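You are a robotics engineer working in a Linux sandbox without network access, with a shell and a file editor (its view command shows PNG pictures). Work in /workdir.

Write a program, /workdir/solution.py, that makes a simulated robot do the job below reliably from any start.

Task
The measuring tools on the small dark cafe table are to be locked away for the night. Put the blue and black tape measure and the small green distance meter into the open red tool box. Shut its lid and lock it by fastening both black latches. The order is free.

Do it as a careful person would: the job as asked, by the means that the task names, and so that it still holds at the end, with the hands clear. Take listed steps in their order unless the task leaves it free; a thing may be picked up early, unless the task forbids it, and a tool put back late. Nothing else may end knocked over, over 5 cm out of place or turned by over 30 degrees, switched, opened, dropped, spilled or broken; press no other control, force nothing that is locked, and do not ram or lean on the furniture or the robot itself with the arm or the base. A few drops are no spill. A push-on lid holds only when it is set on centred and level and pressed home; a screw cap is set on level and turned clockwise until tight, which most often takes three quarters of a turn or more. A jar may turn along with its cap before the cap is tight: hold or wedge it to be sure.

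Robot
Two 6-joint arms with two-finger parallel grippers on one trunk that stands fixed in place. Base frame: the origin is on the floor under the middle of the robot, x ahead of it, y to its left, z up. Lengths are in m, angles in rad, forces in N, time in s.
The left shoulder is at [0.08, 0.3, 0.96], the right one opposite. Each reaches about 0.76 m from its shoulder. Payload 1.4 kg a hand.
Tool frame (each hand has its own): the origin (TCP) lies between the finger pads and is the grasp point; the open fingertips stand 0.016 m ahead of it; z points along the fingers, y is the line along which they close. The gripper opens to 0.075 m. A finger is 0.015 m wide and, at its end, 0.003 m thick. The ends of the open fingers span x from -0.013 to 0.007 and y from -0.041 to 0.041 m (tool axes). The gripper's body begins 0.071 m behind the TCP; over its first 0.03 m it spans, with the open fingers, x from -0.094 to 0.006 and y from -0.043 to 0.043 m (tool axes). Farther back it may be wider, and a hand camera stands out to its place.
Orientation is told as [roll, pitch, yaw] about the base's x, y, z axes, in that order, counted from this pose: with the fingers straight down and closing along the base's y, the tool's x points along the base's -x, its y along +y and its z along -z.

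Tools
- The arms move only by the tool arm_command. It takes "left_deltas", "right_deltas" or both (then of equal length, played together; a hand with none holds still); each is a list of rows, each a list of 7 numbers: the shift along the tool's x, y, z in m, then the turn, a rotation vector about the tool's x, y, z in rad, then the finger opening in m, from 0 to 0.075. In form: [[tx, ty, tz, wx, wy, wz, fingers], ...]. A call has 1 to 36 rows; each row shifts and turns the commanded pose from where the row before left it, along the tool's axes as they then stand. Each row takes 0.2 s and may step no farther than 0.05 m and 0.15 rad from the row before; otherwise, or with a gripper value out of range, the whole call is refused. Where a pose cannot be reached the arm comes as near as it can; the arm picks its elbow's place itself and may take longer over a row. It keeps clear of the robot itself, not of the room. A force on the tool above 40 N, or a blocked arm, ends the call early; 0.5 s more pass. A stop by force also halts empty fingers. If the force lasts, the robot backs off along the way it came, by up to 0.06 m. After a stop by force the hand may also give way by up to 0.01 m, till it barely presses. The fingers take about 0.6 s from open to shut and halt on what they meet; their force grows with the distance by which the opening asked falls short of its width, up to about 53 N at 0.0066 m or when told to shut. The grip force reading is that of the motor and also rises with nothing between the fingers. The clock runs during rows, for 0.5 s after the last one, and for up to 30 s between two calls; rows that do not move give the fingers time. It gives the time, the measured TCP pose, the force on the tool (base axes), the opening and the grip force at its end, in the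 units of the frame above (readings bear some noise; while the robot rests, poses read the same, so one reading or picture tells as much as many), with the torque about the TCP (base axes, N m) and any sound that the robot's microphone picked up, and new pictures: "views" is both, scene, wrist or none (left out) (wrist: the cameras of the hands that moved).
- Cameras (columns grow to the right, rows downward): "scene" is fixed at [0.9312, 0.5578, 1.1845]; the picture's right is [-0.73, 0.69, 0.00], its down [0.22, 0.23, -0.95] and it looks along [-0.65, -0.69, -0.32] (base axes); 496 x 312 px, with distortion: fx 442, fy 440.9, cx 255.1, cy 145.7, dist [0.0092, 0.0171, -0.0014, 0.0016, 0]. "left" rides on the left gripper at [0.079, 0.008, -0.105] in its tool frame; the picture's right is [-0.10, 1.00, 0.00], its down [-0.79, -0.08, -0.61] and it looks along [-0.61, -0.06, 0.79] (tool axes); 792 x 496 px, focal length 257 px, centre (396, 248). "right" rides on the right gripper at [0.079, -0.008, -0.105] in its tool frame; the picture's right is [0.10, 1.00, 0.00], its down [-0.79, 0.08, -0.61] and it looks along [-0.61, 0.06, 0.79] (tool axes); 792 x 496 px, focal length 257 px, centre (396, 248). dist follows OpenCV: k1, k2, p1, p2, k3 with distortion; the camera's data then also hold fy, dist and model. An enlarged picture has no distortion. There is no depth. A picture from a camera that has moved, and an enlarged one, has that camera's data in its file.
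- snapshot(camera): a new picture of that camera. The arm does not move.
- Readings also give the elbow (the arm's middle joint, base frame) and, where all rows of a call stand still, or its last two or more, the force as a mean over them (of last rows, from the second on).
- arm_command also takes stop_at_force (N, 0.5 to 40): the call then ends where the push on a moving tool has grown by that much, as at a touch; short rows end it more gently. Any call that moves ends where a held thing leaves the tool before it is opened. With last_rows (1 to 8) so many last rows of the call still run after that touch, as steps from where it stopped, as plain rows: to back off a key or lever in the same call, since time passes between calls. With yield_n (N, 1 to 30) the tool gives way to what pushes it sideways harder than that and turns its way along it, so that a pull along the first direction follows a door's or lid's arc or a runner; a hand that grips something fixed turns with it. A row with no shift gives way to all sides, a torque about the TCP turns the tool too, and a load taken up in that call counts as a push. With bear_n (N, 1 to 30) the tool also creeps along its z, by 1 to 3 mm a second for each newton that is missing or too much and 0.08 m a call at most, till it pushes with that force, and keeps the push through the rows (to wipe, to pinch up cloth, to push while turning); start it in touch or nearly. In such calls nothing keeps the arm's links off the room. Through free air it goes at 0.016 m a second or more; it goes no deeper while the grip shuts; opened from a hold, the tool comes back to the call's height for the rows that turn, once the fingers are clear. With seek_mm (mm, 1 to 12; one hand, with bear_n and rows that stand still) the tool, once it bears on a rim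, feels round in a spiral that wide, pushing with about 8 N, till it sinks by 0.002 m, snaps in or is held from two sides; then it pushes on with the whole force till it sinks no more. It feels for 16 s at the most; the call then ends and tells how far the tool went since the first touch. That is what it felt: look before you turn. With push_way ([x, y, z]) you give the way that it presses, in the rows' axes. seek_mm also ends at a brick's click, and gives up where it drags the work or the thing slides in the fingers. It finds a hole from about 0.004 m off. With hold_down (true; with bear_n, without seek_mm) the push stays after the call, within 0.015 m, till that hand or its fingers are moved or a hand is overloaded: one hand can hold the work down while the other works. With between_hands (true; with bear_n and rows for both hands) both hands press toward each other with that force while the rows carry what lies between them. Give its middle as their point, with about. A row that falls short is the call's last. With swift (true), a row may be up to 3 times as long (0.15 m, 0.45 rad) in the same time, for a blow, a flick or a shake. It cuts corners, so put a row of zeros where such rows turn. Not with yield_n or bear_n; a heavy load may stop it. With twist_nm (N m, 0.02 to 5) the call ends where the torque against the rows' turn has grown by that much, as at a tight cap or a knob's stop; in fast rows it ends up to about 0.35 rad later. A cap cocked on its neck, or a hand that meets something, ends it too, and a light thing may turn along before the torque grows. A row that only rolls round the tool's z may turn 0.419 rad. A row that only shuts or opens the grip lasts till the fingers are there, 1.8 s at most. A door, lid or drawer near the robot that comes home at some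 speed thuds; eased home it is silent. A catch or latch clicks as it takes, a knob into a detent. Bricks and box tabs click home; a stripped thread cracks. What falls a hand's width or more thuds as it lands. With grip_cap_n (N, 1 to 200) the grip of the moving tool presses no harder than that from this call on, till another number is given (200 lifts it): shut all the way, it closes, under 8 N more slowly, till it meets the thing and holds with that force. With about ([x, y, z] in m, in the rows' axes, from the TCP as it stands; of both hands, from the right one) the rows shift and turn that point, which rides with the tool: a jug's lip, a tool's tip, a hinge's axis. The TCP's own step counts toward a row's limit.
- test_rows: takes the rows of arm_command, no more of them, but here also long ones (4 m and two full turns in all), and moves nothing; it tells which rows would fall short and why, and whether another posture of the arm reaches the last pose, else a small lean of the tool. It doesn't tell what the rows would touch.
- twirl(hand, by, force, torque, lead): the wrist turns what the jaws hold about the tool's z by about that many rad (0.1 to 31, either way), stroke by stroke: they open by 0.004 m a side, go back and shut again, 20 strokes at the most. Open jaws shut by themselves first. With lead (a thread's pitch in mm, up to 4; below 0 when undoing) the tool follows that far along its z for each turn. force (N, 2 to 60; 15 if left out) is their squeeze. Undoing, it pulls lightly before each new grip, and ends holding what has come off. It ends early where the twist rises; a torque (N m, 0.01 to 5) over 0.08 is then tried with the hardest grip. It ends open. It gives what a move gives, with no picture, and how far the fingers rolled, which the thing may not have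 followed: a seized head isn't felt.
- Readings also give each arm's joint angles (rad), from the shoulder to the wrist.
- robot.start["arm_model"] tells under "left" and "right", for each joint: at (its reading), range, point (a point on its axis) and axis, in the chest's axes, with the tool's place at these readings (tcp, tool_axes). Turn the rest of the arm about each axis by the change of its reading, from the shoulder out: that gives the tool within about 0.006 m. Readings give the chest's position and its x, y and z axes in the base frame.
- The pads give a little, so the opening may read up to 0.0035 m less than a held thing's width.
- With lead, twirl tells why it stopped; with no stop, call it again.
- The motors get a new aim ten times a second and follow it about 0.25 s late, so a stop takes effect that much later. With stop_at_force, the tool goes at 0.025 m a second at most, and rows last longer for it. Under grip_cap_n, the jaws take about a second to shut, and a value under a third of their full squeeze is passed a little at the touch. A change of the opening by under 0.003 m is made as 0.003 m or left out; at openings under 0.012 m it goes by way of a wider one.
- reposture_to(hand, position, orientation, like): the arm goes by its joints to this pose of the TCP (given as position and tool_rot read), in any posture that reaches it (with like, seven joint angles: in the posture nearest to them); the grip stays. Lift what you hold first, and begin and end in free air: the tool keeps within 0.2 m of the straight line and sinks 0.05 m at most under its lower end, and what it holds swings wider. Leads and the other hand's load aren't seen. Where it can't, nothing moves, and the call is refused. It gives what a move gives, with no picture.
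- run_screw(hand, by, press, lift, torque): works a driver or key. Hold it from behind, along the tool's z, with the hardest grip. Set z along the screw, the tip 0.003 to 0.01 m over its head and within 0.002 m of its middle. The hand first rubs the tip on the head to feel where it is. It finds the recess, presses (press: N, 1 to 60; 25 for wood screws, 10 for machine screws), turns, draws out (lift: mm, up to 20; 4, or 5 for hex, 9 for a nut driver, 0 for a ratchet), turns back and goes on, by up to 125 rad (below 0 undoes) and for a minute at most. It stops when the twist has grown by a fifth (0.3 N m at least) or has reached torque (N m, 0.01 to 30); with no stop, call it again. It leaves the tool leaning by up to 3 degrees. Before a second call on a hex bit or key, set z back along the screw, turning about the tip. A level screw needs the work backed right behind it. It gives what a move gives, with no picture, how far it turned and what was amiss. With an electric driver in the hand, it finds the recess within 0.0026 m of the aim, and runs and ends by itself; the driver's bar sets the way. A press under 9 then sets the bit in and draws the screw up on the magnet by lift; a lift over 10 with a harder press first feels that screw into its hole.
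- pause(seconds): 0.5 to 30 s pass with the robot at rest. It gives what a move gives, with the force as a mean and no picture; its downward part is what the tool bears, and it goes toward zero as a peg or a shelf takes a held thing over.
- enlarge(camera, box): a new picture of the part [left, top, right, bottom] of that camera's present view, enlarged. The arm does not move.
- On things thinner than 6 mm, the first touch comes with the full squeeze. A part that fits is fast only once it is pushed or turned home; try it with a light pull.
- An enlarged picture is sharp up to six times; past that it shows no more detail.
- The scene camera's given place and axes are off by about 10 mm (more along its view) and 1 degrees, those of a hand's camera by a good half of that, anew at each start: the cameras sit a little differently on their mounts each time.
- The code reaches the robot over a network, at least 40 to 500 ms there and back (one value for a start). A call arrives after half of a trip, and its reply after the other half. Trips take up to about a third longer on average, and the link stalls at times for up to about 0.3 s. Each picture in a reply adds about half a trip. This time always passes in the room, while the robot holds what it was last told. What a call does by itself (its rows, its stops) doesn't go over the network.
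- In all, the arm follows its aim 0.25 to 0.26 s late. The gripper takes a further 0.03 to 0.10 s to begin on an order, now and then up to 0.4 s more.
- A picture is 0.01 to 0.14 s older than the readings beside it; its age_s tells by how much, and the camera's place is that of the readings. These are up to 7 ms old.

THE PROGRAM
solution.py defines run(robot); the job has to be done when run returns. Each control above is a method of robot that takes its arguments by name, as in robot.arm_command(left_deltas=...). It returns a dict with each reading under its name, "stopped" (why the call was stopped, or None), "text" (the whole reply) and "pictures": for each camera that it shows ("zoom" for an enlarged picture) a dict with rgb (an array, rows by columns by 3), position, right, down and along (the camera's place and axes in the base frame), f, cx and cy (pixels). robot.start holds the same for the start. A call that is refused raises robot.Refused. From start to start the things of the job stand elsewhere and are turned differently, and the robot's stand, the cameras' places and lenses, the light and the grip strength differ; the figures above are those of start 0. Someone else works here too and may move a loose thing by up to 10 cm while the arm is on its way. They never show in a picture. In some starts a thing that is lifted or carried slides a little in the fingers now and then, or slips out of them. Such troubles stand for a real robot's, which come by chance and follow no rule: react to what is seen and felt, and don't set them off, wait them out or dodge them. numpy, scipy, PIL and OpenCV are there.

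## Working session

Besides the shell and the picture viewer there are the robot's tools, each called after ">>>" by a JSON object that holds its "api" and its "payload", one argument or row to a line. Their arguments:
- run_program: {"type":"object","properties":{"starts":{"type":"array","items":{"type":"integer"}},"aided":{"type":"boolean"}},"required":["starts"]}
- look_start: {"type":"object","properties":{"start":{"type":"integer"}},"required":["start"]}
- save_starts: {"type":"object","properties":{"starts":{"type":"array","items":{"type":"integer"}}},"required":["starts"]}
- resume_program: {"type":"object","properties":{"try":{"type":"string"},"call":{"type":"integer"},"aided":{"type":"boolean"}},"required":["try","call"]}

Start 0 reads:
time: 0.0
left_position: [0.3999, 0.3025, 0.8854]
left_tool_rot: [0.005, -0.014, -0.002]
left_force: [-0.1, 0.2, 0.0]
left_moment: [0.02, -0.01, 0.01]
left_opening: 0.075
left_grip_force: 0.1
left_joint angles: [-0.005, 0.464, 0.0, 1.627, 1.037, 1.576, -0.005]
left_elbow: [0.1978, 0.3009, 1.196]
right_position: [0.3943, -0.3031, 0.8845]
right_tool_rot: [-0.007, 0.014, -0.002]
right_force: [0.2, 0.3, 0.5]
right_moment: [-0.02, 0.03, 0.02]
right_opening: 0.075
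right_grip_force: 0.1
right_joint angles: [-0.005, 0.469, 0.0, 1.628, 1.058, 1.578, -0.005]
right_elbow: [0.1991, -0.3011, 1.1959]
chest position: [-0.0001, 0.0, 0.9601]
chest axes: [[1.0, 0.0, 0.0], [0.0, 1.0, 0.0], [0.0, 0.0, 1.0]]
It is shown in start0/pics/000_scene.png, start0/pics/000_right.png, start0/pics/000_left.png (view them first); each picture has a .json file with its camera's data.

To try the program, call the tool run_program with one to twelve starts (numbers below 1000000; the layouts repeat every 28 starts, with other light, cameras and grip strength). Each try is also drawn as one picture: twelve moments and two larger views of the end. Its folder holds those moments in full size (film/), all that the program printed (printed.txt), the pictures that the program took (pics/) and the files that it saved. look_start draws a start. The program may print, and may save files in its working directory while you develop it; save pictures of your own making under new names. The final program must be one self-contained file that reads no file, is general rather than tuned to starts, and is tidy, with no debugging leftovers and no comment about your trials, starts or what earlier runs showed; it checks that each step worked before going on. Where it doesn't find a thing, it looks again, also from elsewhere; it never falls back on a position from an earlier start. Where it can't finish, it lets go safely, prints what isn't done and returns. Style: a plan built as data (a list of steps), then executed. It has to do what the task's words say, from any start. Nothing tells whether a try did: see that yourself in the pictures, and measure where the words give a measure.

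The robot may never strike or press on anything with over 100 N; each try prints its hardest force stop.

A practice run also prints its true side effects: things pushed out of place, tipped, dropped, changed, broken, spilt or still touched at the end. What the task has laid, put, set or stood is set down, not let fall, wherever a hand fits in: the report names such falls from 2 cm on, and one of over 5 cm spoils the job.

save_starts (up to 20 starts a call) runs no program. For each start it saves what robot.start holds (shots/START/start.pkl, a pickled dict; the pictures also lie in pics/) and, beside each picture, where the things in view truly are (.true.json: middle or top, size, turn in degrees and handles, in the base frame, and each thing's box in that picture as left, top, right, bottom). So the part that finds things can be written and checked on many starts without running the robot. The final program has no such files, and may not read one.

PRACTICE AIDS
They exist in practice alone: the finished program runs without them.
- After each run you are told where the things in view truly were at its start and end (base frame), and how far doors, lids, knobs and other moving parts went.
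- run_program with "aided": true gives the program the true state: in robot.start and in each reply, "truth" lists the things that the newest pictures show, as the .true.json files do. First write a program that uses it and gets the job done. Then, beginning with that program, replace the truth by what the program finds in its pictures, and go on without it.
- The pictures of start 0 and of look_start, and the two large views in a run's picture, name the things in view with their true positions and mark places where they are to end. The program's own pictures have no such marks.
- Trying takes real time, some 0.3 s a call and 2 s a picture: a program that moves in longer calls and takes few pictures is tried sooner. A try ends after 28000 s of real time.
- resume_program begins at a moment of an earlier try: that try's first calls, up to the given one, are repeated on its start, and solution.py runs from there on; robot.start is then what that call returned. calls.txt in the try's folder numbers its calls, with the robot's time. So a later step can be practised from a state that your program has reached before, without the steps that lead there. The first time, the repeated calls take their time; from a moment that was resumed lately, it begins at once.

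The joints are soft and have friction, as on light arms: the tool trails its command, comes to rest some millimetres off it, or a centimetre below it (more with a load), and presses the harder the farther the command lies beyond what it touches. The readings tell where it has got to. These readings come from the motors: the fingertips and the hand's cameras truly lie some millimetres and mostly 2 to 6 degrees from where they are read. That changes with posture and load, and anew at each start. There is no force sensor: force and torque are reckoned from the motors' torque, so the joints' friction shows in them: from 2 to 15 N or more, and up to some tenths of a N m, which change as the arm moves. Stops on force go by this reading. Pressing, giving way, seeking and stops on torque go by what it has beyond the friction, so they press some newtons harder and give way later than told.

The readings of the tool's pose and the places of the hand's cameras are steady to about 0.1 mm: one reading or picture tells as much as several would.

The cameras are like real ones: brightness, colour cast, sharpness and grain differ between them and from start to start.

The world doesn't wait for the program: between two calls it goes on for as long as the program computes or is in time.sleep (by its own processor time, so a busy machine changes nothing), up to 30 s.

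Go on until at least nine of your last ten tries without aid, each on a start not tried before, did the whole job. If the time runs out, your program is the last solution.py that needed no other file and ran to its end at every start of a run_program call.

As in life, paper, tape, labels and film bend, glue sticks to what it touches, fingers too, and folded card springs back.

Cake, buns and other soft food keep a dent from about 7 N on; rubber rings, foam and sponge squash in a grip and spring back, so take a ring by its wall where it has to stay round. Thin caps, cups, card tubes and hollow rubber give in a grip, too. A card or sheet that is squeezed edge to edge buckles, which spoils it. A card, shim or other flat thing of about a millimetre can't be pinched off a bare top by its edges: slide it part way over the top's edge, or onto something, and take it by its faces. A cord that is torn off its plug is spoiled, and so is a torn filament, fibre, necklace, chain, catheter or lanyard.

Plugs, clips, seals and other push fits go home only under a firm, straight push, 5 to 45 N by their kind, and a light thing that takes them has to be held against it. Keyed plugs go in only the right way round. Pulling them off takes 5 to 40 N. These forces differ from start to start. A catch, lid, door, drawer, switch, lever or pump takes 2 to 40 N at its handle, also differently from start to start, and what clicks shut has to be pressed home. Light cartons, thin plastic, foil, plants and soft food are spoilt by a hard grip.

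```bash
cd /workdir; ls -laR . | head -50; cat start0/pics/*.json; nproc; free -g; python3 -V
```

```text
.:
total 16
drwxr-xr-x  4 agent agent 4096 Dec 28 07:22 .
drwxr-xr-x 22 root  root  4096 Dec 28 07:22 ..
drwxr-xr-x  2 agent agent 4096 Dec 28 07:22 pics
drwxr-xr-x  3 agent agent 4096 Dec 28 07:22 start0

./pics:
total 8
drwxr-xr-x 2 agent agent 4096 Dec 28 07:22 .
drwxr-xr-x 4 agent agent 4096 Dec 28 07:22 ..

./start0:
total 12
drwxr-xr-x 3 agent agent 4096 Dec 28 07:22 .
drwxr-xr-x 4 agent agent 4096 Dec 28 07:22 ..
drwxr-xr-x 2 agent agent 4096 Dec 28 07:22 pics

./start0/pics:
total 1120
drwxr-xr-x 2 agent agent   4096 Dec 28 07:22 .
drwxr-xr-x 3 agent agent   4096 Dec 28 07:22 ..
-rw-r--r-- 1 agent agent    199 Jan  1  1970 000_left.json
-rw-r--r-- 1 agent agent 472311 Jan  1  1970 000_left.png
-rw-r--r-- 1 agent agent    198 Jan  1  1970 000_right.json
-rw-r--r-- 1 agent agent 433909 Jan  1  1970 000_right.png
-rw-r--r-- 1 agent agent    276 Jan  1  1970 000_scene.json
-rw-r--r-- 1 agent agent 214207 Jan  1  1970 000_scene.png
{"position": [0.3196, 0.3093, 0.9895], "right": [0.0976, 0.9952, 0.0056], "down": [0.7788, -0.0799, 0.6222], "along": [0.6197, -0.0564, -0.7828], "f": 257.0, "cx": 396.0, "cy": 248.0, "age_s": 0.041}{"position": [0.3151, -0.3108, 0.9902], "right": [-0.0968, 0.9953, -0.0056], "down": [0.7949, 0.0807, 0.6014], "along": [0.599, 0.0537, -0.799], "f": 257.0, "cx": 396.0, "cy": 248.0, "age_s": 0.024}{"position": [0.9312, 0.5578, 1.1845], "right": [-0.7267, 0.6869, 0.0], "down": [0.2167, 0.2292, -0.9489], "along": [-0.6519, -0.6896, -0.3154], "f": 442.0, "cx": 255.1, "cy": 145.7, "fy": 440.9, "dist": [0.0092, 0.0171, -0.0014, 0.0016, 0], "model": "radial", "age_s": 0.094}2
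               total        used        free      shared  buff/cache   available
Mem:               3           0           3           0           0           3
Swap:              0           0           0
Python 3.13.15
```

View /workdir/start0/pics/000_scene.png

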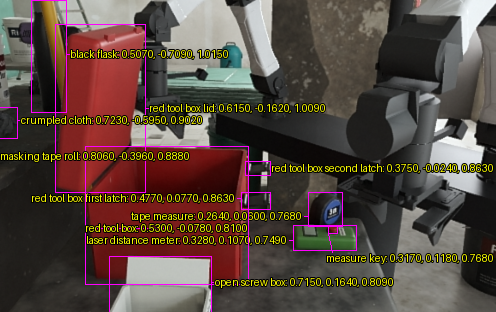

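View /workdir/start0/pics/000_right.png

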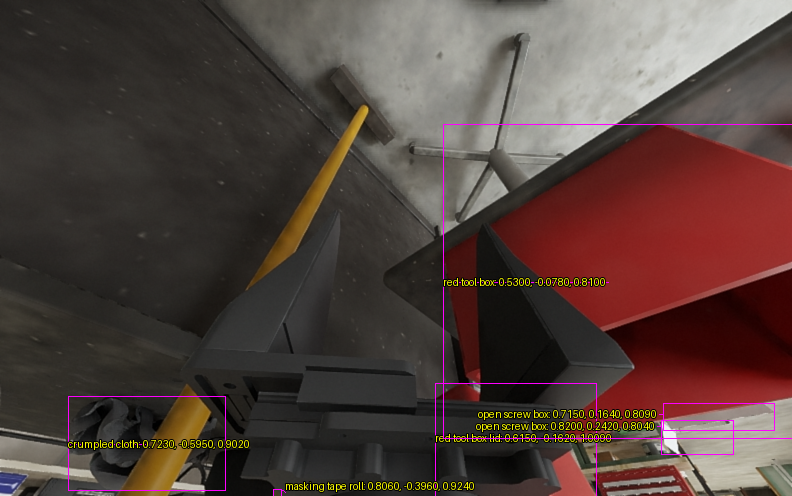

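View /workdir/start0/pics/000_left.png

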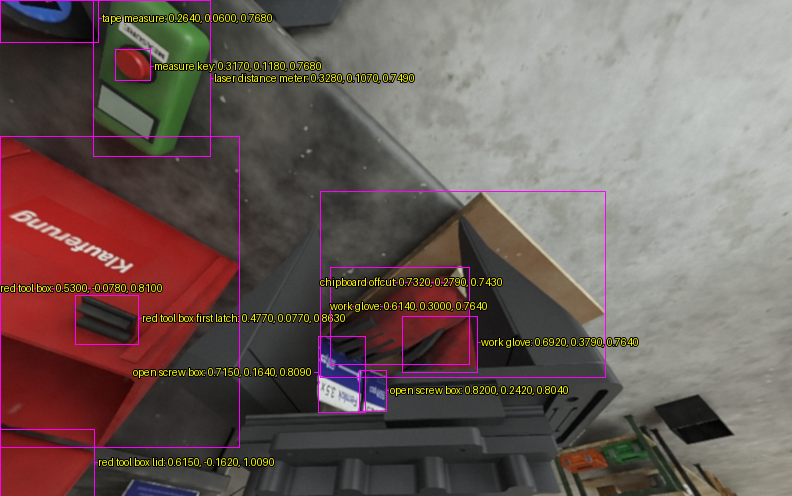

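>>> {"api": "save_starts", "payload": {
  "starts": [0,1,2,3,4,5,6,7,8,9,10,11,12,13]
}}

```text
shots/0: start.pkl, pics/000_scene.true.json, pics/000_right.true.json, pics/000_left.true.json
shots/1: start.pkl, pics/000_scene.true.json, pics/000_right.true.json, pics/000_left.true.json
shots/2: start.pkl, pics/000_scene.true.json, pics/000_right.true.json, pics/000_left.true.json
shots/3: start.pkl, pics/000_scene.true.json, pics/000_right.true.json, pics/000_left.true.json
shots/4: start.pkl, pics/000_scene.true.json, pics/000_right.true.json, pics/000_left.true.json
shots/5: start.pkl, pics/000_scene.true.json, pics/000_right.true.json, pics/000_left.true.json
shots/6: start.pkl, pics/000_scene.true.json, pics/000_right.true.json, pics/000_left.true.json
shots/7: start.pkl, pics/000_scene.true.json, pics/000_right.true.json, pics/000_left.true.json
shots/8: start.pkl, pics/000_scene.true.json, pics/000_right.true.json, pics/000_left.true.json
shots/9: start.pkl, pics/000_scene.true.json, pics/000_right.true.json, pics/000_left.true.json
shots/10: start.pkl, pics/000_scene.true.json, pics/000_right.true.json, pics/000_left.true.json
shots/11: start.pkl, pics/000_scene.true.json, pics/000_right.true.json, pics/000_left.true.json
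shots/12: start.pkl, pics/000_scene.true.json, pics/000_right.true.json, pics/000_left.true.json
shots/13: start.pkl, pics/000_scene.true.json, pics/000_right.true.json, pics/000_left.true.json
```

```bash
cd /workdir; ls -R shots/0; cat shots/0/pics/000_scene.true.json; echo; python3 -c "
import pickle
d=pickle.load(open('shots/0/start.pkl','rb'))
for k,v in d.items():
    if k=='pictures':
        for c,p in v.items(): print(c,{a:(b.shape if a=='rgb' else b) for a,b in p.items()})
    else: print(k,v)
"; pip list 2>/dev/null
```

```text
shots/0:
pics
start.pkl

shots/0/pics:
000_left.json
000_left.png
000_left.true.json
000_right.json
000_right.png
000_right.true.json
000_scene.json
000_scene.png
000_scene.true.json
{"time_s": 0.0, "things": [{"name": "tape measure", "centre": [0.264, 0.06, 0.768], "size": [0.072, 0.032, 0.067], "yaw": 178.0, "tilt": 1, "foot_top_z": [0.735, 0.802], "box": [308, 192, 342, 226]}, {"name": "laser distance meter", "centre": [0.328, 0.107, 0.749], "size": [0.05, 0.115, 0.028], "yaw": -135.0, "tilt": 0, "foot_top_z": [0.735, 0.763], "box": [293, 225, 356, 250]}, {"name": "red tool box lid", "centre": [0.615, -0.162, 1.009], "handles": [[0.596, -0.144, 1.126]], "moves": "turns", "axis": [0.71, 0.71, 0.0], "pivot": [0.615, -0.163, 0.886], "now": 78.0, "shut_open": [0.0, 100.0], "box": [55, 24, 145, 192]}, {"name": "red tool box first latch", "centre": [0.477, 0.077, 0.863], "handles": [[0.468, 0.086, 0.863]], "moves": "turns", "axis": [-0.71, -0.71, 0.0], "pivot": [0.493, 0.062, 0.863], "now": 80.0, "shut_open": [0.0, 80.0], "box": [241, 192, 270, 209]}, {"name": "red tool box second latch", "centre": [0.375, -0.024, 0.863], "handles": [[0.367, -0.016, 0.863]], "moves": "turns", "axis": [-0.71, -0.71, 0.0], "pivot": [0.391, -0.04, 0.863], "now":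 80.0, "shut_open": [0.0, 80.0], "box": [245, 161, 270, 175]}, {"name": "measure key", "centre": [0.317, 0.118, 0.768], "handles": [[0.317, 0.118, 0.772]], "moves": "slides", "axis": [0.0, 0.0, -1.0], "now": -0.0, "shut_open": [0.0, 0.004], "box": [328, 225, 337, 233]}, {"name": "work glove", "centre": [0.614, 0.3, 0.764], "corners": [[0.637, 0.202, 0.763], [0.698, 0.244, 0.771], [0.574, 0.4, 0.765], [0.527, 0.366, 0.764]], "top_z": 0.778}, {"name": "red tool box", "centre": [0.53, -0.078, 0.81], "size": [0.24, 0.24, 0.15], "yaw": -135.0, "tilt": 0, "foot_top_z": [0.735, 0.885], "box": [85, 146, 248, 284]}, {"name": "work glove", "centre": [0.692, 0.379, 0.764], "corners": [[0.587, 0.408, 0.764], [0.75, 0.297, 0.763], [0.791, 0.359, 0.771], [0.617, 0.457, 0.765]], "top_z": 0.778}, {"name": "open screw box", "centre": [0.715, 0.164, 0.809], "size": [0.11, 0.102, 0.115], "yaw": 135.0, "tilt": 0, "foot_top_z": [0.752, 0.867], "box": [109, 256, 211, 313]}, {"name": "chipboard offcut", "centre": [0.732, 0.279, 0.743], "size": [0.58, 0.25, 0.017], "yaw": 137.0, "tilt": 0, "foot_top_z": [0.735, 0.752]}, {"name": "masking tape roll", "centre": [0.806, -0.396, 0.888], "size": [0.112, 0.112, 0.036], "yaw": 135.0, "tilt": 0, "foot_top_z": [0.87, 0.906], "box": [-12, 144, -7, 166]}, {"name": "masking tape roll", "centre": [0.806, -0.396, 0.924], "size": [0.112, 0.112, 0.036], "yaw": 135.0, "tilt": 0, "foot_top_z": [0.906, 0.942]}, {"name": "open screw box", "centre": [0.82, 0.242, 0.804], "size": [0.1, 0.102, 0.105], "yaw": -130.0, "tilt": 0, "foot_top_z": [0.752, 0.857]}, {"name": "black flask", "centre": [0.507, -0.709, 1.015], "size": [0.082, 0.082, 0.29], "yaw": 135.0, "tilt": 0, "foot_top_z": [0.87, 1.16], "box": [31, 0, 66, 112]}, {"name": "crumpled cloth", "centre": [0.723, -0.595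, 0.902], "size": [0.144, 0.134, 0.064], "yaw": 165.0, "tilt": 0, "foot_top_z": [0.87, 0.934], "box": [-12, 107, 17, 138]}]}
stopped None
text time: 0.0
left_position: [0.3999, 0.3025, 0.8854]
left_tool_rot: [0.005, -0.014, -0.002]
left_force: [-0.1, 0.2, 0.0]
left_moment: [0.02, -0.01, 0.01]
left_opening: 0.075
left_grip_force: 0.1
left_joint angles: [-0.005, 0.464, 0.0, 1.627, 1.037, 1.576, -0.005]
left_elbow: [0.1978, 0.3009, 1.196]
right_position: [0.3943, -0.3031, 0.8845]
right_tool_rot: [-0.007, 0.014, -0.002]
right_force: [0.2, 0.3, 0.5]
right_moment: [-0.02, 0.03, 0.02]
right_opening: 0.075
right_grip_force: 0.1
right_joint angles: [-0.005, 0.469, 0.0, 1.628, 1.058, 1.578, -0.005]
right_elbow: [0.1991, -0.3011, 1.1959]
chest position: [-0.0001, 0.0, 0.9601]
chest axes: [[1.0, 0.0, 0.0], [0.0, 1.0, 0.0], [0.0, 0.0, 1.0]]
time 0.0
left_position [0.3999, 0.3025, 0.8854]
left_tool_rot [0.005, -0.014, -0.002]
left_force [-0.1, 0.2, 0.0]
left_moment [0.02, -0.01, 0.01]
left_opening 0.075
left_grip_force 0.1
left_joint angles [-0.005, 0.464, 0.0, 1.627, 1.037, 1.576, -0.005]
left_elbow [0.1978, 0.3009, 1.196]
right_position [0.3943, -0.3031, 0.8845]
right_tool_rot [-0.007, 0.014, -0.002]
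right_force [0.2, 0.3, 0.5]
right_moment [-0.02, 0.03, 0.02]
right_opening 0.075
right_grip_force 0.1
right_joint angles [-0.005, 0.469, 0.0, 1.628, 1.058, 1.578, -0.005]
right_elbow [0.1991, -0.3011, 1.1959]
chest position [-0.0001, 0.0, 0.9601]
chest axes [[1.0, 0.0, 0.0], [0.0, 1.0, 0.0], [0.0, 0.0, 1.0]]
scene {'position': array([0.9312, 0.5578, 1.1845]), 'right': array([-0.7267,  0.6869,  0.    ]), 'down': array([ 0.2167,  0.2292, -0.9489]), 'along': array([-0.6519, -0.6896, -0.3154]), 'f': 442.0, 'cx': 255.1, 'cy': 145.7, 'fy': 440.9, 'dist': array([ 0.0092,  0.0171, -0.0014,  0.0016,  0.    ]), 'model': 'radial', 'age_s': 0.094, 'rgb': (312, 496, 3)}
right {'position': array([ 0.3151, -0.3108,  0.9902]), 'right': array([-0.0968,  0.9953, -0.0056]), 'down': array([0.7949, 0.0807, 0.6014]), 'along': array([ 0.599 ,  0.0537, -0.799 ]), 'f': 257.0, 'cx': 396.0, 'cy': 248.0, 'age_s': 0.024, 'rgb': (496, 792, 3)}
left {'position': array([0.3196, 0.3093, 0.9895]), 'right': array([0.0976, 0.9952, 0.0056]), 'down': array([ 0.7788, -0.0799,  0.6222]), 'along': array([ 0.6197, -0.0564, -0.7828]), 'f': 257.0, 'cx': 396.0, 'cy': 248.0, 'age_s': 0.041, 'rgb': (496, 792, 3)}
arm_model {'left': {'at': [-0.00489, 0.46461, 0.0, 1.62682, 1.03707, 1.57551, -0.00593], 'range': [[-2.58309, 3.01942], [-1.53589, 2.05949], [0.0, 0.0], [0.03491, 3.05433], [-1.53589, 1.53589], [0.03491, 3.10669], [-2.05949, 2.05949]], 'point': [[0.06, 0.3, -0.0409], [0.08, 0.3001, 0.0], [0.08, 0.3001, 0.0], [0.1983, 0.3007, 0.236], [0.4407, 0.3019, 0.1662], [0.4811, 0.3021, 0.0928], [0.4421, 0.3021, 0.0569]], 'axis': [[0.0, 0.0, -1.0], [-0.005, 1.0, 0.0], [0.0, 0.0, 0.0], [-0.005, 1.0, 0.0], [-0.005, 1.0, 0.0], [0.9999, 0.005, 0.0132], [-0.0132, -0.0047, 0.9999]], 'slides': [False, False, False, False, False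, False, False], 'tcp': [0.3998, 0.3027, -0.0746], 'tool_axes': [[-0.9999, 0.0009, -0.0132], [0.0009, 1.0, 0.0047], [0.0132, 0.0047, -0.9999]]}, 'right': {'at': [-0.00576, 0.46897, 0.0, 1.62909, 1.0568, 1.57725, -0.00436], 'range': [[-2.58309, 3.01942], [-1.53589, 2.05949], [0.0, 0.0], [0.03491, 3.05433], [-1.53589, 1.53589], [0.03491, 3.10669], [-2.05949, 2.05949]], 'point': [[0.06, -0.3, -0.0409], [0.08, -0.3001, 0.0], [0.08, -0.3001, 0.0], [0.1993, -0.3008, 0.2355], [0.4412, -0.3022, 0.1641], [0.4797, -0.3024, 0.0896], [0.4398, -0.3024, 0.0548]], 'axis': [[0.0, 0.0, 1.0], [0.0058, 1.0, 0.0], [0.0, 0.0, 0.0], [0.0058, 1.0, 0.0], [0.0058, 1.0, 0.0], [-0.9999, 0.0058, 0.0131], [-0.0132, -0.0064, -0.9999]], 'slides': [False, False, False, False, False, False, False], 'tcp': [0.3941, -0.3032, -0.0756], 'tool_axes': [[-0.9999, 0.0014, 0.0132], [0.0013, 1.0, -0.0064], [-0.0132, -0.0064, -0.9999]]}}
```

>>> {"api": "save_starts", "payload": {
  "starts": [14,15,16,17,18,19,20,21,22,23,24,25,26,27]
}}

```text
shots/14: start.pkl, pics/000_scene.true.json, pics/000_right.true.json, pics/000_left.true.json
shots/15: start.pkl, pics/000_scene.true.json, pics/000_right.true.json, pics/000_left.true.json
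shots/16: start.pkl, pics/000_scene.true.json, pics/000_right.true.json, pics/000_left.true.json
shots/17: start.pkl, pics/000_scene.true.json, pics/000_right.true.json, pics/000_left.true.json
shots/18: start.pkl, pics/000_scene.true.json, pics/000_right.true.json, pics/000_left.true.json
shots/19: start.pkl, pics/000_scene.true.json, pics/000_right.true.json, pics/000_left.true.json
shots/20: start.pkl, pics/000_scene.true.json, pics/000_right.true.json, pics/000_left.true.json
shots/21: start.pkl, pics/000_scene.true.json, pics/000_right.true.json, pics/000_left.true.json
shots/22: start.pkl, pics/000_scene.true.json, pics/000_right.true.json, pics/000_left.true.json
shots/23: start.pkl, pics/000_scene.true.json, pics/000_right.true.json, pics/000_left.true.json
shots/24: start.pkl, pics/000_scene.true.json, pics/000_right.true.json, pics/000_left.true.json
shots/25: start.pkl, pics/000_scene.true.json, pics/000_right.true.json, pics/000_left.true.json
shots/26: start.pkl, pics/000_scene.true.json, pics/000_right.true.json, pics/000_left.true.json
shots/27: start.pkl, pics/000_scene.true.json, pics/000_right.true.json, pics/000_left.true.json
```

```bash
cd /workdir; mkdir -p dev; cat > dev/summ.py <<'E'
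import json,pickle,sys,glob,numpy as np
for s in range(28):
    T={}
    names=set()
    for c in ['scene','left','right']:
        for t in json.load(open(f'shots/{s}/pics/000_{c}.true.json'))['things']:
            T[t['name']]=t; names.add(t['name'])
    d=pickle.load(open(f'shots/{s}/start.pkl','rb'))
    sc=d['pictures']['scene']
    print(s,'cam',sc['position'],sc['along'],sc['rgb'].shape,sc['f'],'chest',d['chest position'],d['left_position'])
    for n in ['red tool box','tape measure','laser distance meter']:
        t=T.get(n)
        print('   ',n,t and (t['centre'],t['size'],t['yaw'],t['tilt']))
    for n in ['red tool box lid','red tool box first latch','red tool box second latch']:
        t=T.get(n)
        print('   ',n[13:],t and (t['pivot'],t['handles'],t['now'],t['shut_open']))
E
python3 dev/summ.py; python3 -c "import scipy,cv2,numpy;print(scipy.__version__,cv2.__version__,numpy.__version__)"; python3 -c "import matplotlib"; python3 -c "import mujoco"
```

```text
0 cam [0.9312 0.5578 1.1845] [-0.6519 -0.6896 -0.3154] (312, 496, 3) 442.0 chest [-0.0001, 0.0, 0.9601] [0.3999, 0.3025, 0.8854]
    red tool box ([0.53, -0.078, 0.81], [0.24, 0.24, 0.15], -135.0, 0)
    tape measure ([0.264, 0.06, 0.768], [0.072, 0.032, 0.067], 178.0, 1)
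    laser distance meter ([0.328, 0.107, 0.749], [0.05, 0.115, 0.028], -135.0, 0)
    lid ([0.615, -0.163, 0.886], [[0.596, -0.144, 1.126]], 78.0, [0.0, 100.0])
    first latch ([0.493, 0.062, 0.863], [[0.468, 0.086, 0.863]], 80.0, [0.0, 80.0])
    second latch ([0.391, -0.04, 0.863], [[0.367, -0.016, 0.863]], 80.0, [0.0, 80.0])
1 cam [1.1126 0.1627 1.2586] [-0.8669 -0.1741 -0.4671] (312, 496, 3) 366.7 chest [0.0001, 0.0001, 0.9599] [0.3968, 0.2989, 0.8846]
    red tool box ([0.53, -0.078, 0.81], [0.24, 0.24, 0.15], -135.0, 0)
    tape measure ([0.317, 0.025, 0.768], [0.072, 0.032, 0.067], -19.0, 1)
    laser distance meter ([0.398, 0.165, 0.749], [0.05, 0.115, 0.028], -3.0, 0)
    lid ([0.615, -0.163, 0.886], [[0.596, -0.144, 1.126]], 78.0, [0.0, 100.0])
    first latch ([0.493, 0.062, 0.863], [[0.468, 0.086, 0.863]], 80.0, [0.0, 80.0])
    second latch ([0.391, -0.04, 0.863], [[0.367, -0.016, 0.863]], 80.0, [0.0, 80.0])
2 cam [1.502  0.3015 1.2841] [-0.9088 -0.2366 -0.3437] (312, 496, 3) 442.0 chest [0.0001, -0.0, 0.9601] [0.3987, 0.2978, 0.8849]
    red tool box ([0.601, -0.078, 0.81], [0.24, 0.24, 0.15], -135.0, 0)
    tape measure ([0.497, 0.069, 0.768], [0.072, 0.032, 0.067], -116.0, 1)
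    laser distance meter ([0.438, 0.132, 0.749], [0.05, 0.115, 0.028], -55.0, 0)
    lid ([0.686, -0.163, 0.886], [[0.667, -0.144, 1.126]], 78.0, [0.0, 100.0])
    first latch ([0.564, 0.062, 0.863], [[0.539, 0.086, 0.863]], 80.0, [0.0, 80.0])
    second latch ([0.462, -0.04, 0.863], [[0.437, -0.016, 0.863]], 80.0, [0.0, 80.0])
3 cam [0.0978 0.7108 1.1481] [ 0.2287 -0.9415 -0.2476] (312, 496, 3) 442.0 chest [0.0, 0.0001, 0.96] [0.3999, 0.2991, 0.8859]
    red tool box ([0.495, -0.113, 0.81], [0.24, 0.24, 0.15], -135.0, 0)
    tape measure ([0.343, 0.064, 0.768], [0.072, 0.032, 0.067], 92.0, 1)
    laser distance meter ([0.26, 0.006, 0.749], [0.05, 0.115, 0.028], 61.0, 0)
    lid ([0.58, -0.198, 0.886], [[0.561, -0.179, 1.126]], 78.0, [0.0, 100.0])
    first latch ([0.457, 0.026, 0.863], [[0.433, 0.051, 0.863]], 80.0, [0.0, 80.0])
    second latch ([0.356, -0.076, 0.863], [[0.331, -0.051, 0.863]], 80.0, [0.0, 80.0])
4 cam [1.0217 0.3884 1.2821] [-0.7542 -0.4653 -0.4634] (312, 496, 3) 413.1 chest [-0.0, -0.0001, 0.9601] [0.3977, 0.2984, 0.8861]
    red tool box ([0.53, -0.078, 0.81], [0.24, 0.24, 0.15], -135.0, 0)
    tape measure ([0.312, 0.024, 0.768], [0.072, 0.032, 0.067], -160.0, 1)
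    laser distance meter ([0.39, 0.214, 0.749], [0.05, 0.115, 0.028], -103.0, 0)
    lid ([0.615, -0.163, 0.886], [[0.596, -0.144, 1.126]], 78.0, [0.0, 100.0])
    first latch ([0.493, 0.062, 0.863], [[0.468, 0.086, 0.863]], 80.0, [0.0, 80.0])
    second latch ([0.391, -0.04, 0.863], [[0.367, -0.016, 0.863]], 80.0, [0.0, 80.0])
5 cam [1.0987 0.3525 1.1609] [-0.8394 -0.4415 -0.317 ] (312, 496, 3) 392.7 chest [-0.0001, -0.0001, 0.96] [0.3975, 0.2983, 0.8849]
    red tool box ([0.566, -0.113, 0.81], [0.24, 0.24, 0.15], -135.0, 0)
    tape measure ([0.455, 0.045, 0.768], [0.072, 0.032, 0.067], 155.0, 1)
    laser distance meter ([0.299, 0.001, 0.749], [0.05, 0.115, 0.028], -135.0, 0)
    lid ([0.651, -0.198, 0.886], [[0.632, -0.179, 1.126]], 78.0, [0.0, 100.0])
    first latch ([0.528, 0.026, 0.863], [[0.504, 0.051, 0.863]], 80.0, [0.0, 80.0])
    second latch ([0.426, -0.076, 0.863], [[0.402, -0.051, 0.863]], 80.0, [0.0, 80.0])
6 cam [0.0972 0.7828 1.0943] [ 0.2259 -0.9517 -0.2078] (312, 496, 3) 442.0 chest [0.0, 0.0001, 0.9601] [0.3978, 0.2997, 0.8858]
    red tool box ([0.495, -0.113, 0.81], [0.24, 0.24, 0.15], -135.0, 0)
    tape measure ([0.345, 0.036, 0.768], [0.072, 0.032, 0.067], 120.0, 1)
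    laser distance meter ([0.301, 0.152, 0.749], [0.05, 0.115, 0.028], -16.0, 0)
    lid ([0.58, -0.198, 0.886], [[0.561, -0.179, 1.126]], 78.0, [0.0, 100.0])
    first latch ([0.457, 0.026, 0.863], [[0.433, 0.051, 0.863]], 80.0, [0.0, 80.0])
    second latch ([0.356, -0.076, 0.863], [[0.331, -0.051, 0.863]], 80.0, [0.0, 80.0])
7 cam [-0.0565  0.7068  1.1587] [ 0.4683 -0.8359 -0.2861] (312, 496, 3) 434.9 chest [0.0001, 0.0001, 0.9599] [0.398, 0.3028, 0.885]
    red tool box ([0.53, -0.007, 0.81], [0.24, 0.24, 0.15], -135.0, 0)
    tape measure ([0.321, 0.082, 0.768], [0.072, 0.032, 0.067], -143.0, 1)
    laser distance meter ([0.348, 0.195, 0.749], [0.05, 0.115, 0.028], -47.0, 0)
    lid ([0.615, -0.092, 0.886], [[0.596, -0.073, 1.126]], 78.0, [0.0, 100.0])
    first latch ([0.493, 0.132, 0.863], [[0.468, 0.157, 0.863]], 80.0, [0.0, 80.0])
    second latch ([0.391, 0.03, 0.863], [[0.367, 0.055, 0.863]], 80.0, [0.0, 80.0])
8 cam [0.9921 0.4846 1.1281] [-0.7749 -0.5748 -0.2631] (312, 496, 3) 408.8 chest [0.0, 0.0001, 0.9599] [0.3997, 0.3015, 0.8865]
    red tool box ([0.495, -0.042, 0.81], [0.24, 0.24, 0.15], -135.0, 0)
    tape measure ([0.338, 0.038, 0.768], [0.072, 0.032, 0.067], -159.0, 1)
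    laser distance meter ([0.301, 0.132, 0.749], [0.05, 0.115, 0.028], -20.0, 0)
    lid ([0.58, -0.127, 0.886], [[0.561, -0.109, 1.126]], 78.0, [0.0, 100.0])
    first latch ([0.457, 0.097, 0.863], [[0.433, 0.121, 0.863]], 80.0, [0.0, 80.0])
    second latch ([0.356, -0.005, 0.863], [[0.331, 0.019, 0.863]], 80.0, [0.0, 80.0])
9 cam [1.0862 0.8894 1.3313] [-0.5828 -0.7338 -0.3491] (312, 496, 3) 442.0 chest [-0.0001, -0.0, 0.9601] [0.3941, 0.3029, 0.8893]
    red tool box ([0.566, -0.042, 0.81], [0.24, 0.24, 0.15], -135.0, 0)
    tape measure ([0.319, 0.08, 0.768], [0.072, 0.032, 0.067], 8.0, 1)
    laser distance meter ([0.381, 0.207, 0.749], [0.05, 0.115, 0.028], 52.0, 0)
    lid ([0.651, -0.127, 0.886], [[0.632, -0.109, 1.126]], 78.0, [0.0, 100.0])
    first latch ([0.528, 0.097, 0.863], [[0.504, 0.121, 0.863]], 80.0, [0.0, 80.0])
    second latch ([0.426, -0.005, 0.863], [[0.402, 0.019, 0.863]], 80.0, [0.0, 80.0])
10 cam [0.9653 0.4831 1.2625] [-0.688  -0.5896 -0.4232] (312, 496, 3) 434.6 chest [-0.0001, 0.0001, 0.9598] [0.3962, 0.2996, 0.885]
    red tool box ([0.53, -0.078, 0.81], [0.24, 0.24, 0.15], -135.0, 0)
    tape measure ([0.316, -0.008, 0.768], [0.072, 0.032, 0.067], 27.0, 1)
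    laser distance meter ([0.347, 0.177, 0.749], [0.05, 0.115, 0.028], 24.0, 0)
    lid ([0.615, -0.163, 0.886], [[0.596, -0.144, 1.126]], 78.0, [0.0, 100.0])
    first latch ([0.493, 0.062, 0.863], [[0.468, 0.086, 0.863]], 80.0, [0.0, 80.0])
    second latch ([0.391, -0.04, 0.863], [[0.367, -0.016, 0.863]], 80.0, [0.0, 80.0])
11 cam [0.0152 0.6786 1.1048] [ 0.4253 -0.8766 -0.225 ] (312, 496, 3) 427.5 chest [0.0001, 0.0, 0.96] [0.3942, 0.2986, 0.8863]
    red tool box ([0.53, -0.078, 0.81], [0.24, 0.24, 0.15], -135.0, 0)
    tape measure ([0.349, 0.063, 0.768], [0.072, 0.032, 0.067], 114.0, 1)
    laser distance meter ([0.422, 0.158, 0.749], [0.05, 0.115, 0.028], -62.0, 0)
    lid ([0.615, -0.163, 0.886], [[0.596, -0.144, 1.126]], 78.0, [0.0, 100.0])
    first latch ([0.493, 0.062, 0.863], [[0.468, 0.086, 0.863]], 80.0, [0.0, 80.0])
    second latch ([0.391, -0.04, 0.863], [[0.367, -0.016, 0.863]], 80.0, [0.0, 80.0])
12 cam [0.9233 0.4931 1.2637] [-0.6661 -0.6202 -0.4142] (312, 496, 3) 442.0 chest [-0.0, -0.0001, 0.9601] [0.398, 0.3004, 0.885]
    red tool box ([0.495, -0.113, 0.81], [0.24, 0.24, 0.15], -135.0, 0)
    tape measure ([0.372, 0.067, 0.768], [0.072, 0.032, 0.067], -116.0, 1)
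    laser distance meter ([0.34, 0.177, 0.749], [0.05, 0.115, 0.028], 161.0, 0)
    lid ([0.58, -0.198, 0.886], [[0.561, -0.179, 1.126]], 78.0, [0.0, 100.0])
    first latch ([0.457, 0.026, 0.863], [[0.433, 0.051, 0.863]], 80.0, [0.0, 80.0])
    second latch ([0.356, -0.076, 0.863], [[0.331, -0.051, 0.863]], 80.0, [0.0, 80.0])
13 cam [-0.0394  0.6745  1.1084] [ 0.5018 -0.8337 -0.2304] (312, 496, 3) 442.0 chest [-0.0001, -0.0, 0.96] [0.3988, 0.3031, 0.8848]
    red tool box ([0.53, -0.078, 0.81], [0.24, 0.24, 0.15], -135.0, 0)
    tape measure ([0.391, 0.036, 0.768], [0.072, 0.032, 0.067], -4.0, 1)
    laser distance meter ([0.353, 0.128, 0.749], [0.05, 0.115, 0.028], -52.0, 0)
    lid ([0.615, -0.163, 0.886], [[0.596, -0.144, 1.126]], 78.0, [0.0, 100.0])
    first latch ([0.493, 0.062, 0.863], [[0.468, 0.086, 0.863]], 80.0, [0.0, 80.0])
    second latch ([0.391, -0.04, 0.863], [[0.367, -0.016, 0.863]], 80.0, [0.0, 80.0])
14 cam [-0.097   0.683   1.1269] [ 0.4892 -0.8379 -0.2421] (312, 496, 3) 442.0 chest [0.0001, -0.0001, 0.9601] [0.3984, 0.2998, 0.8849]
    red tool box ([0.53, -0.078, 0.81], [0.24, 0.24, 0.15], -135.0, 0)
    tape measure ([0.248, 0.096, 0.768], [0.072, 0.032, 0.067], 165.0, 1)
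    laser distance meter ([0.369, 0.143, 0.749], [0.05, 0.115, 0.028], 141.0, 0)
    lid ([0.615, -0.163, 0.886], [[0.596, -0.144, 1.126]], 78.0, [0.0, 100.0])
    first latch ([0.493, 0.062, 0.863], [[0.468, 0.086, 0.863]], 80.0, [0.0, 80.0])
    second latch ([0.391, -0.04, 0.863], [[0.367, -0.016, 0.863]], 80.0, [0.0, 80.0])
15 cam [1.0844 0.3213 1.237 ] [-0.8303 -0.3719 -0.415 ] (312, 496, 3) 394.9 chest [0.0001, 0.0001, 0.9601] [0.3964, 0.3004, 0.8873]
    red tool box ([0.53, -0.078, 0.81], [0.24, 0.24, 0.15], -135.0, 0)
    tape measure ([0.253, 0.11, 0.768], [0.072, 0.032, 0.067], 16.0, 1)
    laser distance meter ([0.402, 0.12, 0.749], [0.05, 0.115, 0.028], -110.0, 0)
    lid ([0.615, -0.163, 0.886], [[0.596, -0.144, 1.126]], 78.0, [0.0, 100.0])
    first latch ([0.493, 0.062, 0.863], [[0.468, 0.086, 0.863]], 80.0, [0.0, 80.0])
    second latch ([0.391, -0.04, 0.863], [[0.367, -0.016, 0.863]], 80.0, [0.0, 80.0])
16 cam [1.1251 0.1932 1.239 ] [-0.8772 -0.2058 -0.4338] (312, 496, 3) 373.9 chest [0.0001, 0.0, 0.9601] [0.3977, 0.3036, 0.8854]
    red tool box ([0.53, -0.078, 0.81], [0.24, 0.24, 0.15], -135.0, 0)
    tape measure ([0.258, 0.129, 0.768], [0.072, 0.032, 0.067], 129.0, 1)
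    laser distance meter ([0.405, 0.118, 0.749], [0.05, 0.115, 0.028], 113.0, 0)
    lid ([0.615, -0.163, 0.886], [[0.596, -0.144, 1.126]], 78.0, [0.0, 100.0])
    first latch ([0.493, 0.062, 0.863], [[0.468, 0.086, 0.863]], 80.0, [0.0, 80.0])
    second latch ([0.391, -0.04, 0.863], [[0.367, -0.016, 0.863]], 80.0, [0.0, 80.0])
17 cam [0.071  0.776  1.1116] [ 0.3137 -0.9198 -0.2357] (312, 496, 3) 429.7 chest [0.0002, 0.0, 0.96] [0.3975, 0.3001, 0.8855]
    red tool box ([0.53, -0.078, 0.81], [0.24, 0.24, 0.15], -135.0, 0)
    tape measure ([0.35, 0.07, 0.768], [0.072, 0.032, 0.067], -108.0, 1)
    laser distance meter ([0.355, 0.204, 0.749], [0.05, 0.115, 0.028], 125.0, 0)
    lid ([0.615, -0.163, 0.886], [[0.596, -0.144, 1.126]], 78.0, [0.0, 100.0])
    first latch ([0.493, 0.062, 0.863], [[0.468, 0.086, 0.863]], 80.0, [0.0, 80.0])
    second latch ([0.391, -0.04, 0.863], [[0.367, -0.016, 0.863]], 80.0, [0.0, 80.0])
18 cam [-0.0267  0.6733  1.1025] [ 0.5026 -0.8354 -0.2227] (312, 496, 3) 435.5 chest [-0.0001, 0.0002, 0.96] [0.3981, 0.2998, 0.8866]
    red tool box ([0.566, -0.113, 0.81], [0.24, 0.24, 0.15], -135.0, 0)
    tape measure ([0.398, -0.028, 0.768], [0.072, 0.032, 0.067], -23.0, 1)
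    laser distance meter ([0.414, 0.168, 0.749], [0.05, 0.115, 0.028], 144.0, 0)
    lid ([0.651, -0.198, 0.886], [[0.632, -0.179, 1.126]], 78.0, [0.0, 100.0])
    first latch ([0.528, 0.026, 0.863], [[0.504, 0.051, 0.863]], 80.0, [0.0, 80.0])
    second latch ([0.426, -0.076, 0.863], [[0.402, -0.051, 0.863]], 80.0, [0.0, 80.0])
19 cam [1.048  0.4621 1.1927] [-0.7652 -0.5385 -0.3528] (312, 496, 3) 402.9 chest [0.0003, -0.0002, 0.9601] [0.396, 0.3003, 0.8878]
    red tool box ([0.566, -0.042, 0.81], [0.24, 0.24, 0.15], -135.0, 0)
    tape measure ([0.326, 0.18, 0.768], [0.072, 0.032, 0.067], -125.0, 1)
    laser distance meter ([0.425, 0.151, 0.749], [0.05, 0.115, 0.028], 107.0, 0)
    lid ([0.651, -0.127, 0.886], [[0.632, -0.109, 1.126]], 78.0, [0.0, 100.0])
    first latch ([0.528, 0.097, 0.863], [[0.504, 0.121, 0.863]], 80.0, [0.0, 80.0])
    second latch ([0.426, -0.005, 0.863], [[0.402, 0.019, 0.863]], 80.0, [0.0, 80.0])
20 cam [-0.0444  0.6536  1.1544] [ 0.4984 -0.8148 -0.2963] (312, 496, 3) 435.9 chest [-0.0001, -0.0002, 0.96] [0.3977, 0.301, 0.885]
    red tool box ([0.53, -0.078, 0.81], [0.24, 0.24, 0.15], -135.0, 0)
    tape measure ([0.338, 0.062, 0.768], [0.072, 0.032, 0.067], 16.0, 1)
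    laser distance meter ([0.397, 0.17, 0.749], [0.05, 0.115, 0.028], 105.0, 0)
    lid ([0.615, -0.163, 0.886], [[0.596, -0.144, 1.126]], 78.0, [0.0, 100.0])
    first latch ([0.493, 0.062, 0.863], [[0.468, 0.086, 0.863]], 80.0, [0.0, 80.0])
    second latch ([0.391, -0.04, 0.863], [[0.367, -0.016, 0.863]], 80.0, [0.0, 80.0])
21 cam [-0.0061  0.7286  1.1366] [ 0.4099 -0.8745 -0.2594] (312, 496, 3) 437.2 chest [-0.0, -0.0, 0.9599] [0.396, 0.3009, 0.8888]
    red tool box ([0.53, -0.078, 0.81], [0.24, 0.24, 0.15], -135.0, 0)
    tape measure ([0.352, 0.066, 0.768], [0.072, 0.032, 0.067], -97.0, 1)
    laser distance meter ([0.323, 0.161, 0.749], [0.05, 0.115, 0.028], -51.0, 0)
    lid ([0.615, -0.163, 0.886], [[0.596, -0.144, 1.126]], 78.0, [0.0, 100.0])
    first latch ([0.493, 0.062, 0.863], [[0.468, 0.086, 0.863]], 80.0, [0.0, 80.0])
    second latch ([0.391, -0.04, 0.863], [[0.367, -0.016, 0.863]], 80.0, [0.0, 80.0])
22 cam [0.9892 0.4692 1.268 ] [-0.6871 -0.5879 -0.427 ] (312, 496, 3) 442.0 chest [0.0001, -0.0, 0.9598] [0.3977, 0.2995, 0.8863]
    red tool box ([0.566, -0.113, 0.81], [0.24, 0.24, 0.15], -135.0, 0)
    tape measure ([0.253, 0.061, 0.768], [0.072, 0.032, 0.067], -129.0, 1)
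    laser distance meter ([0.46, 0.095, 0.749], [0.05, 0.115, 0.028], -23.0, 0)
    lid ([0.651, -0.198, 0.886], [[0.632, -0.179, 1.126]], 78.0, [0.0, 100.0])
    first latch ([0.528, 0.026, 0.863], [[0.504, 0.051, 0.863]], 80.0, [0.0, 80.0])
    second latch ([0.426, -0.076, 0.863], [[0.402, -0.051, 0.863]], 80.0, [0.0, 80.0])
23 cam [1.0321 0.3055 1.2307] [-0.828  -0.3824 -0.4101] (312, 496, 3) 390.7 chest [0.0001, 0.0001, 0.9601] [0.3968, 0.3022, 0.8862]
    red tool box ([0.495, -0.113, 0.81], [0.24, 0.24, 0.15], -135.0, 0)
    tape measure ([0.285, -0.016, 0.768], [0.072, 0.032, 0.067], -67.0, 1)
    laser distance meter ([0.4, 0.095, 0.749], [0.05, 0.115, 0.028], -98.0, 0)
    lid ([0.58, -0.198, 0.886], [[0.561, -0.179, 1.126]], 78.0, [0.0, 100.0])
    first latch ([0.457, 0.026, 0.863], [[0.433, 0.051, 0.863]], 80.0, [0.0, 80.0])
    second latch ([0.356, -0.076, 0.863], [[0.331, -0.051, 0.863]], 80.0, [0.0, 80.0])
24 cam [0.0663 0.8072 1.1144] [ 0.2378 -0.9423 -0.2357] (312, 496, 3) 432.5 chest [-0.0, -0.0001, 0.9601] [0.398, 0.3026, 0.8857]
    red tool box ([0.495, -0.042, 0.81], [0.24, 0.24, 0.15], -135.0, 0)
    tape measure ([0.262, 0.083, 0.768], [0.072, 0.032, 0.067], 70.0, 1)
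    laser distance meter ([0.298, 0.215, 0.749], [0.05, 0.115, 0.028], -178.0, 0)
    lid ([0.58, -0.127, 0.886], [[0.561, -0.109, 1.126]], 78.0, [0.0, 100.0])
    first latch ([0.457, 0.097, 0.863], [[0.433, 0.121, 0.863]], 80.0, [0.0, 80.0])
    second latch ([0.356, -0.005, 0.863], [[0.331, 0.019, 0.863]], 80.0, [0.0, 80.0])
25 cam [1.2269 0.6763 1.31  ] [-0.7272 -0.5927 -0.3462] (312, 496, 3) 442.0 chest [0.0002, 0.0, 0.9602] [0.3969, 0.2981, 0.8852]
    red tool box ([0.53, -0.078, 0.81], [0.24, 0.24, 0.15], -135.0, 0)
    tape measure ([0.32, 0.0, 0.768], [0.072, 0.032, 0.067], 3.0, 1)
    laser distance meter ([0.417, 0.092, 0.749], [0.05, 0.115, 0.028], -153.0, 0)
    lid ([0.615, -0.163, 0.886], [[0.596, -0.144, 1.126]], 78.0, [0.0, 100.0])
    first latch ([0.493, 0.062, 0.863], [[0.468, 0.086, 0.863]], 80.0, [0.0, 80.0])
    second latch ([0.391, -0.04, 0.863], [[0.367, -0.016, 0.863]], 80.0, [0.0, 80.0])
26 cam [0.9623 0.5451 1.1652] [-0.6776 -0.6668 -0.3103] (312, 496, 3) 411.8 chest [-0.0001, -0.0001, 0.96] [0.3964, 0.3025, 0.885]
    red tool box ([0.566, -0.042, 0.81], [0.24, 0.24, 0.15], -135.0, 0)
    tape measure ([0.337, 0.047, 0.768], [0.072, 0.032, 0.067], 28.0, 1)
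    laser distance meter ([0.421, 0.155, 0.749], [0.05, 0.115, 0.028], 8.0, 0)
    lid ([0.651, -0.127, 0.886], [[0.632, -0.109, 1.126]], 78.0, [0.0, 100.0])
    first latch ([0.528, 0.097, 0.863], [[0.504, 0.121, 0.863]], 80.0, [0.0, 80.0])
    second latch ([0.426, -0.005, 0.863], [[0.402, 0.019, 0.863]], 80.0, [0.0, 80.0])
27 cam [1.0139 0.4626 1.2746] [-0.7048 -0.5644 -0.4297] (312, 496, 3) 442.0 chest [-0.0, 0.0001, 0.9599] [0.3979, 0.3036, 0.8864]
    red tool box ([0.566, -0.113, 0.81], [0.24, 0.24, 0.15], -135.0, 0)
    tape measure ([0.313, 0.12, 0.768], [0.072, 0.032, 0.067], -125.0, 1)
    laser distance meter ([0.424, 0.054, 0.749], [0.05, 0.115, 0.028], 30.0, 0)
    lid ([0.651, -0.198, 0.886], [[0.632, -0.179, 1.126]], 78.0, [0.0, 100.0])
    first latch ([0.528, 0.026, 0.863], [[0.504, 0.051, 0.863]], 80.0, [0.0, 80.0])
    second latch ([0.426, -0.076, 0.863], [[0.402, -0.051, 0.863]], 80.0, [0.0, 80.0])
1.16.1 4.12.0 2.3.5Traceback (most recent call last):
  File "<string>", line 1, in <module>
    import matplotlib
ModuleNotFoundError: No module named 'matplotlib'
```

```bash
cd /workdir; python3 -c "import mujoco; print(mujoco.__version__)"; cat > dev/mont.py <<'E'
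import sys,pickle,numpy as np,cv2
def mont(ims,n):
    h=max(i.shape[0] for i in ims);w=max(i.shape[1] for i in ims)
    r=(len(ims)+n-1)//n
    M=np.zeros((r*h,n*w,3),np.uint8)
    for k,i in enumerate(ims): M[k//n*h:k//n*h+i.shape[0],k%n*w:k%n*w+i.shape[1]]=i
    return M
if __name__=='__main__':
    for part,rg in enumerate([range(0,12),range(12,28)]):
        ims=[]
        for s in rg:
            d=pickle.load(open(f'shots/{s}/start.pkl','rb'))
            im=d['pictures']['scene']['rgb'][:,:,::-1].copy()
            cv2.putText(im,str(s),(5,20),0,0.7,(0,255,255),2)
            ims.append(im)
        cv2.imwrite(f'dev/m{part}.png',mont(ims,3 if part==0 else 4))
E
python3 dev/mont.py
```

```text
3.10.0
```

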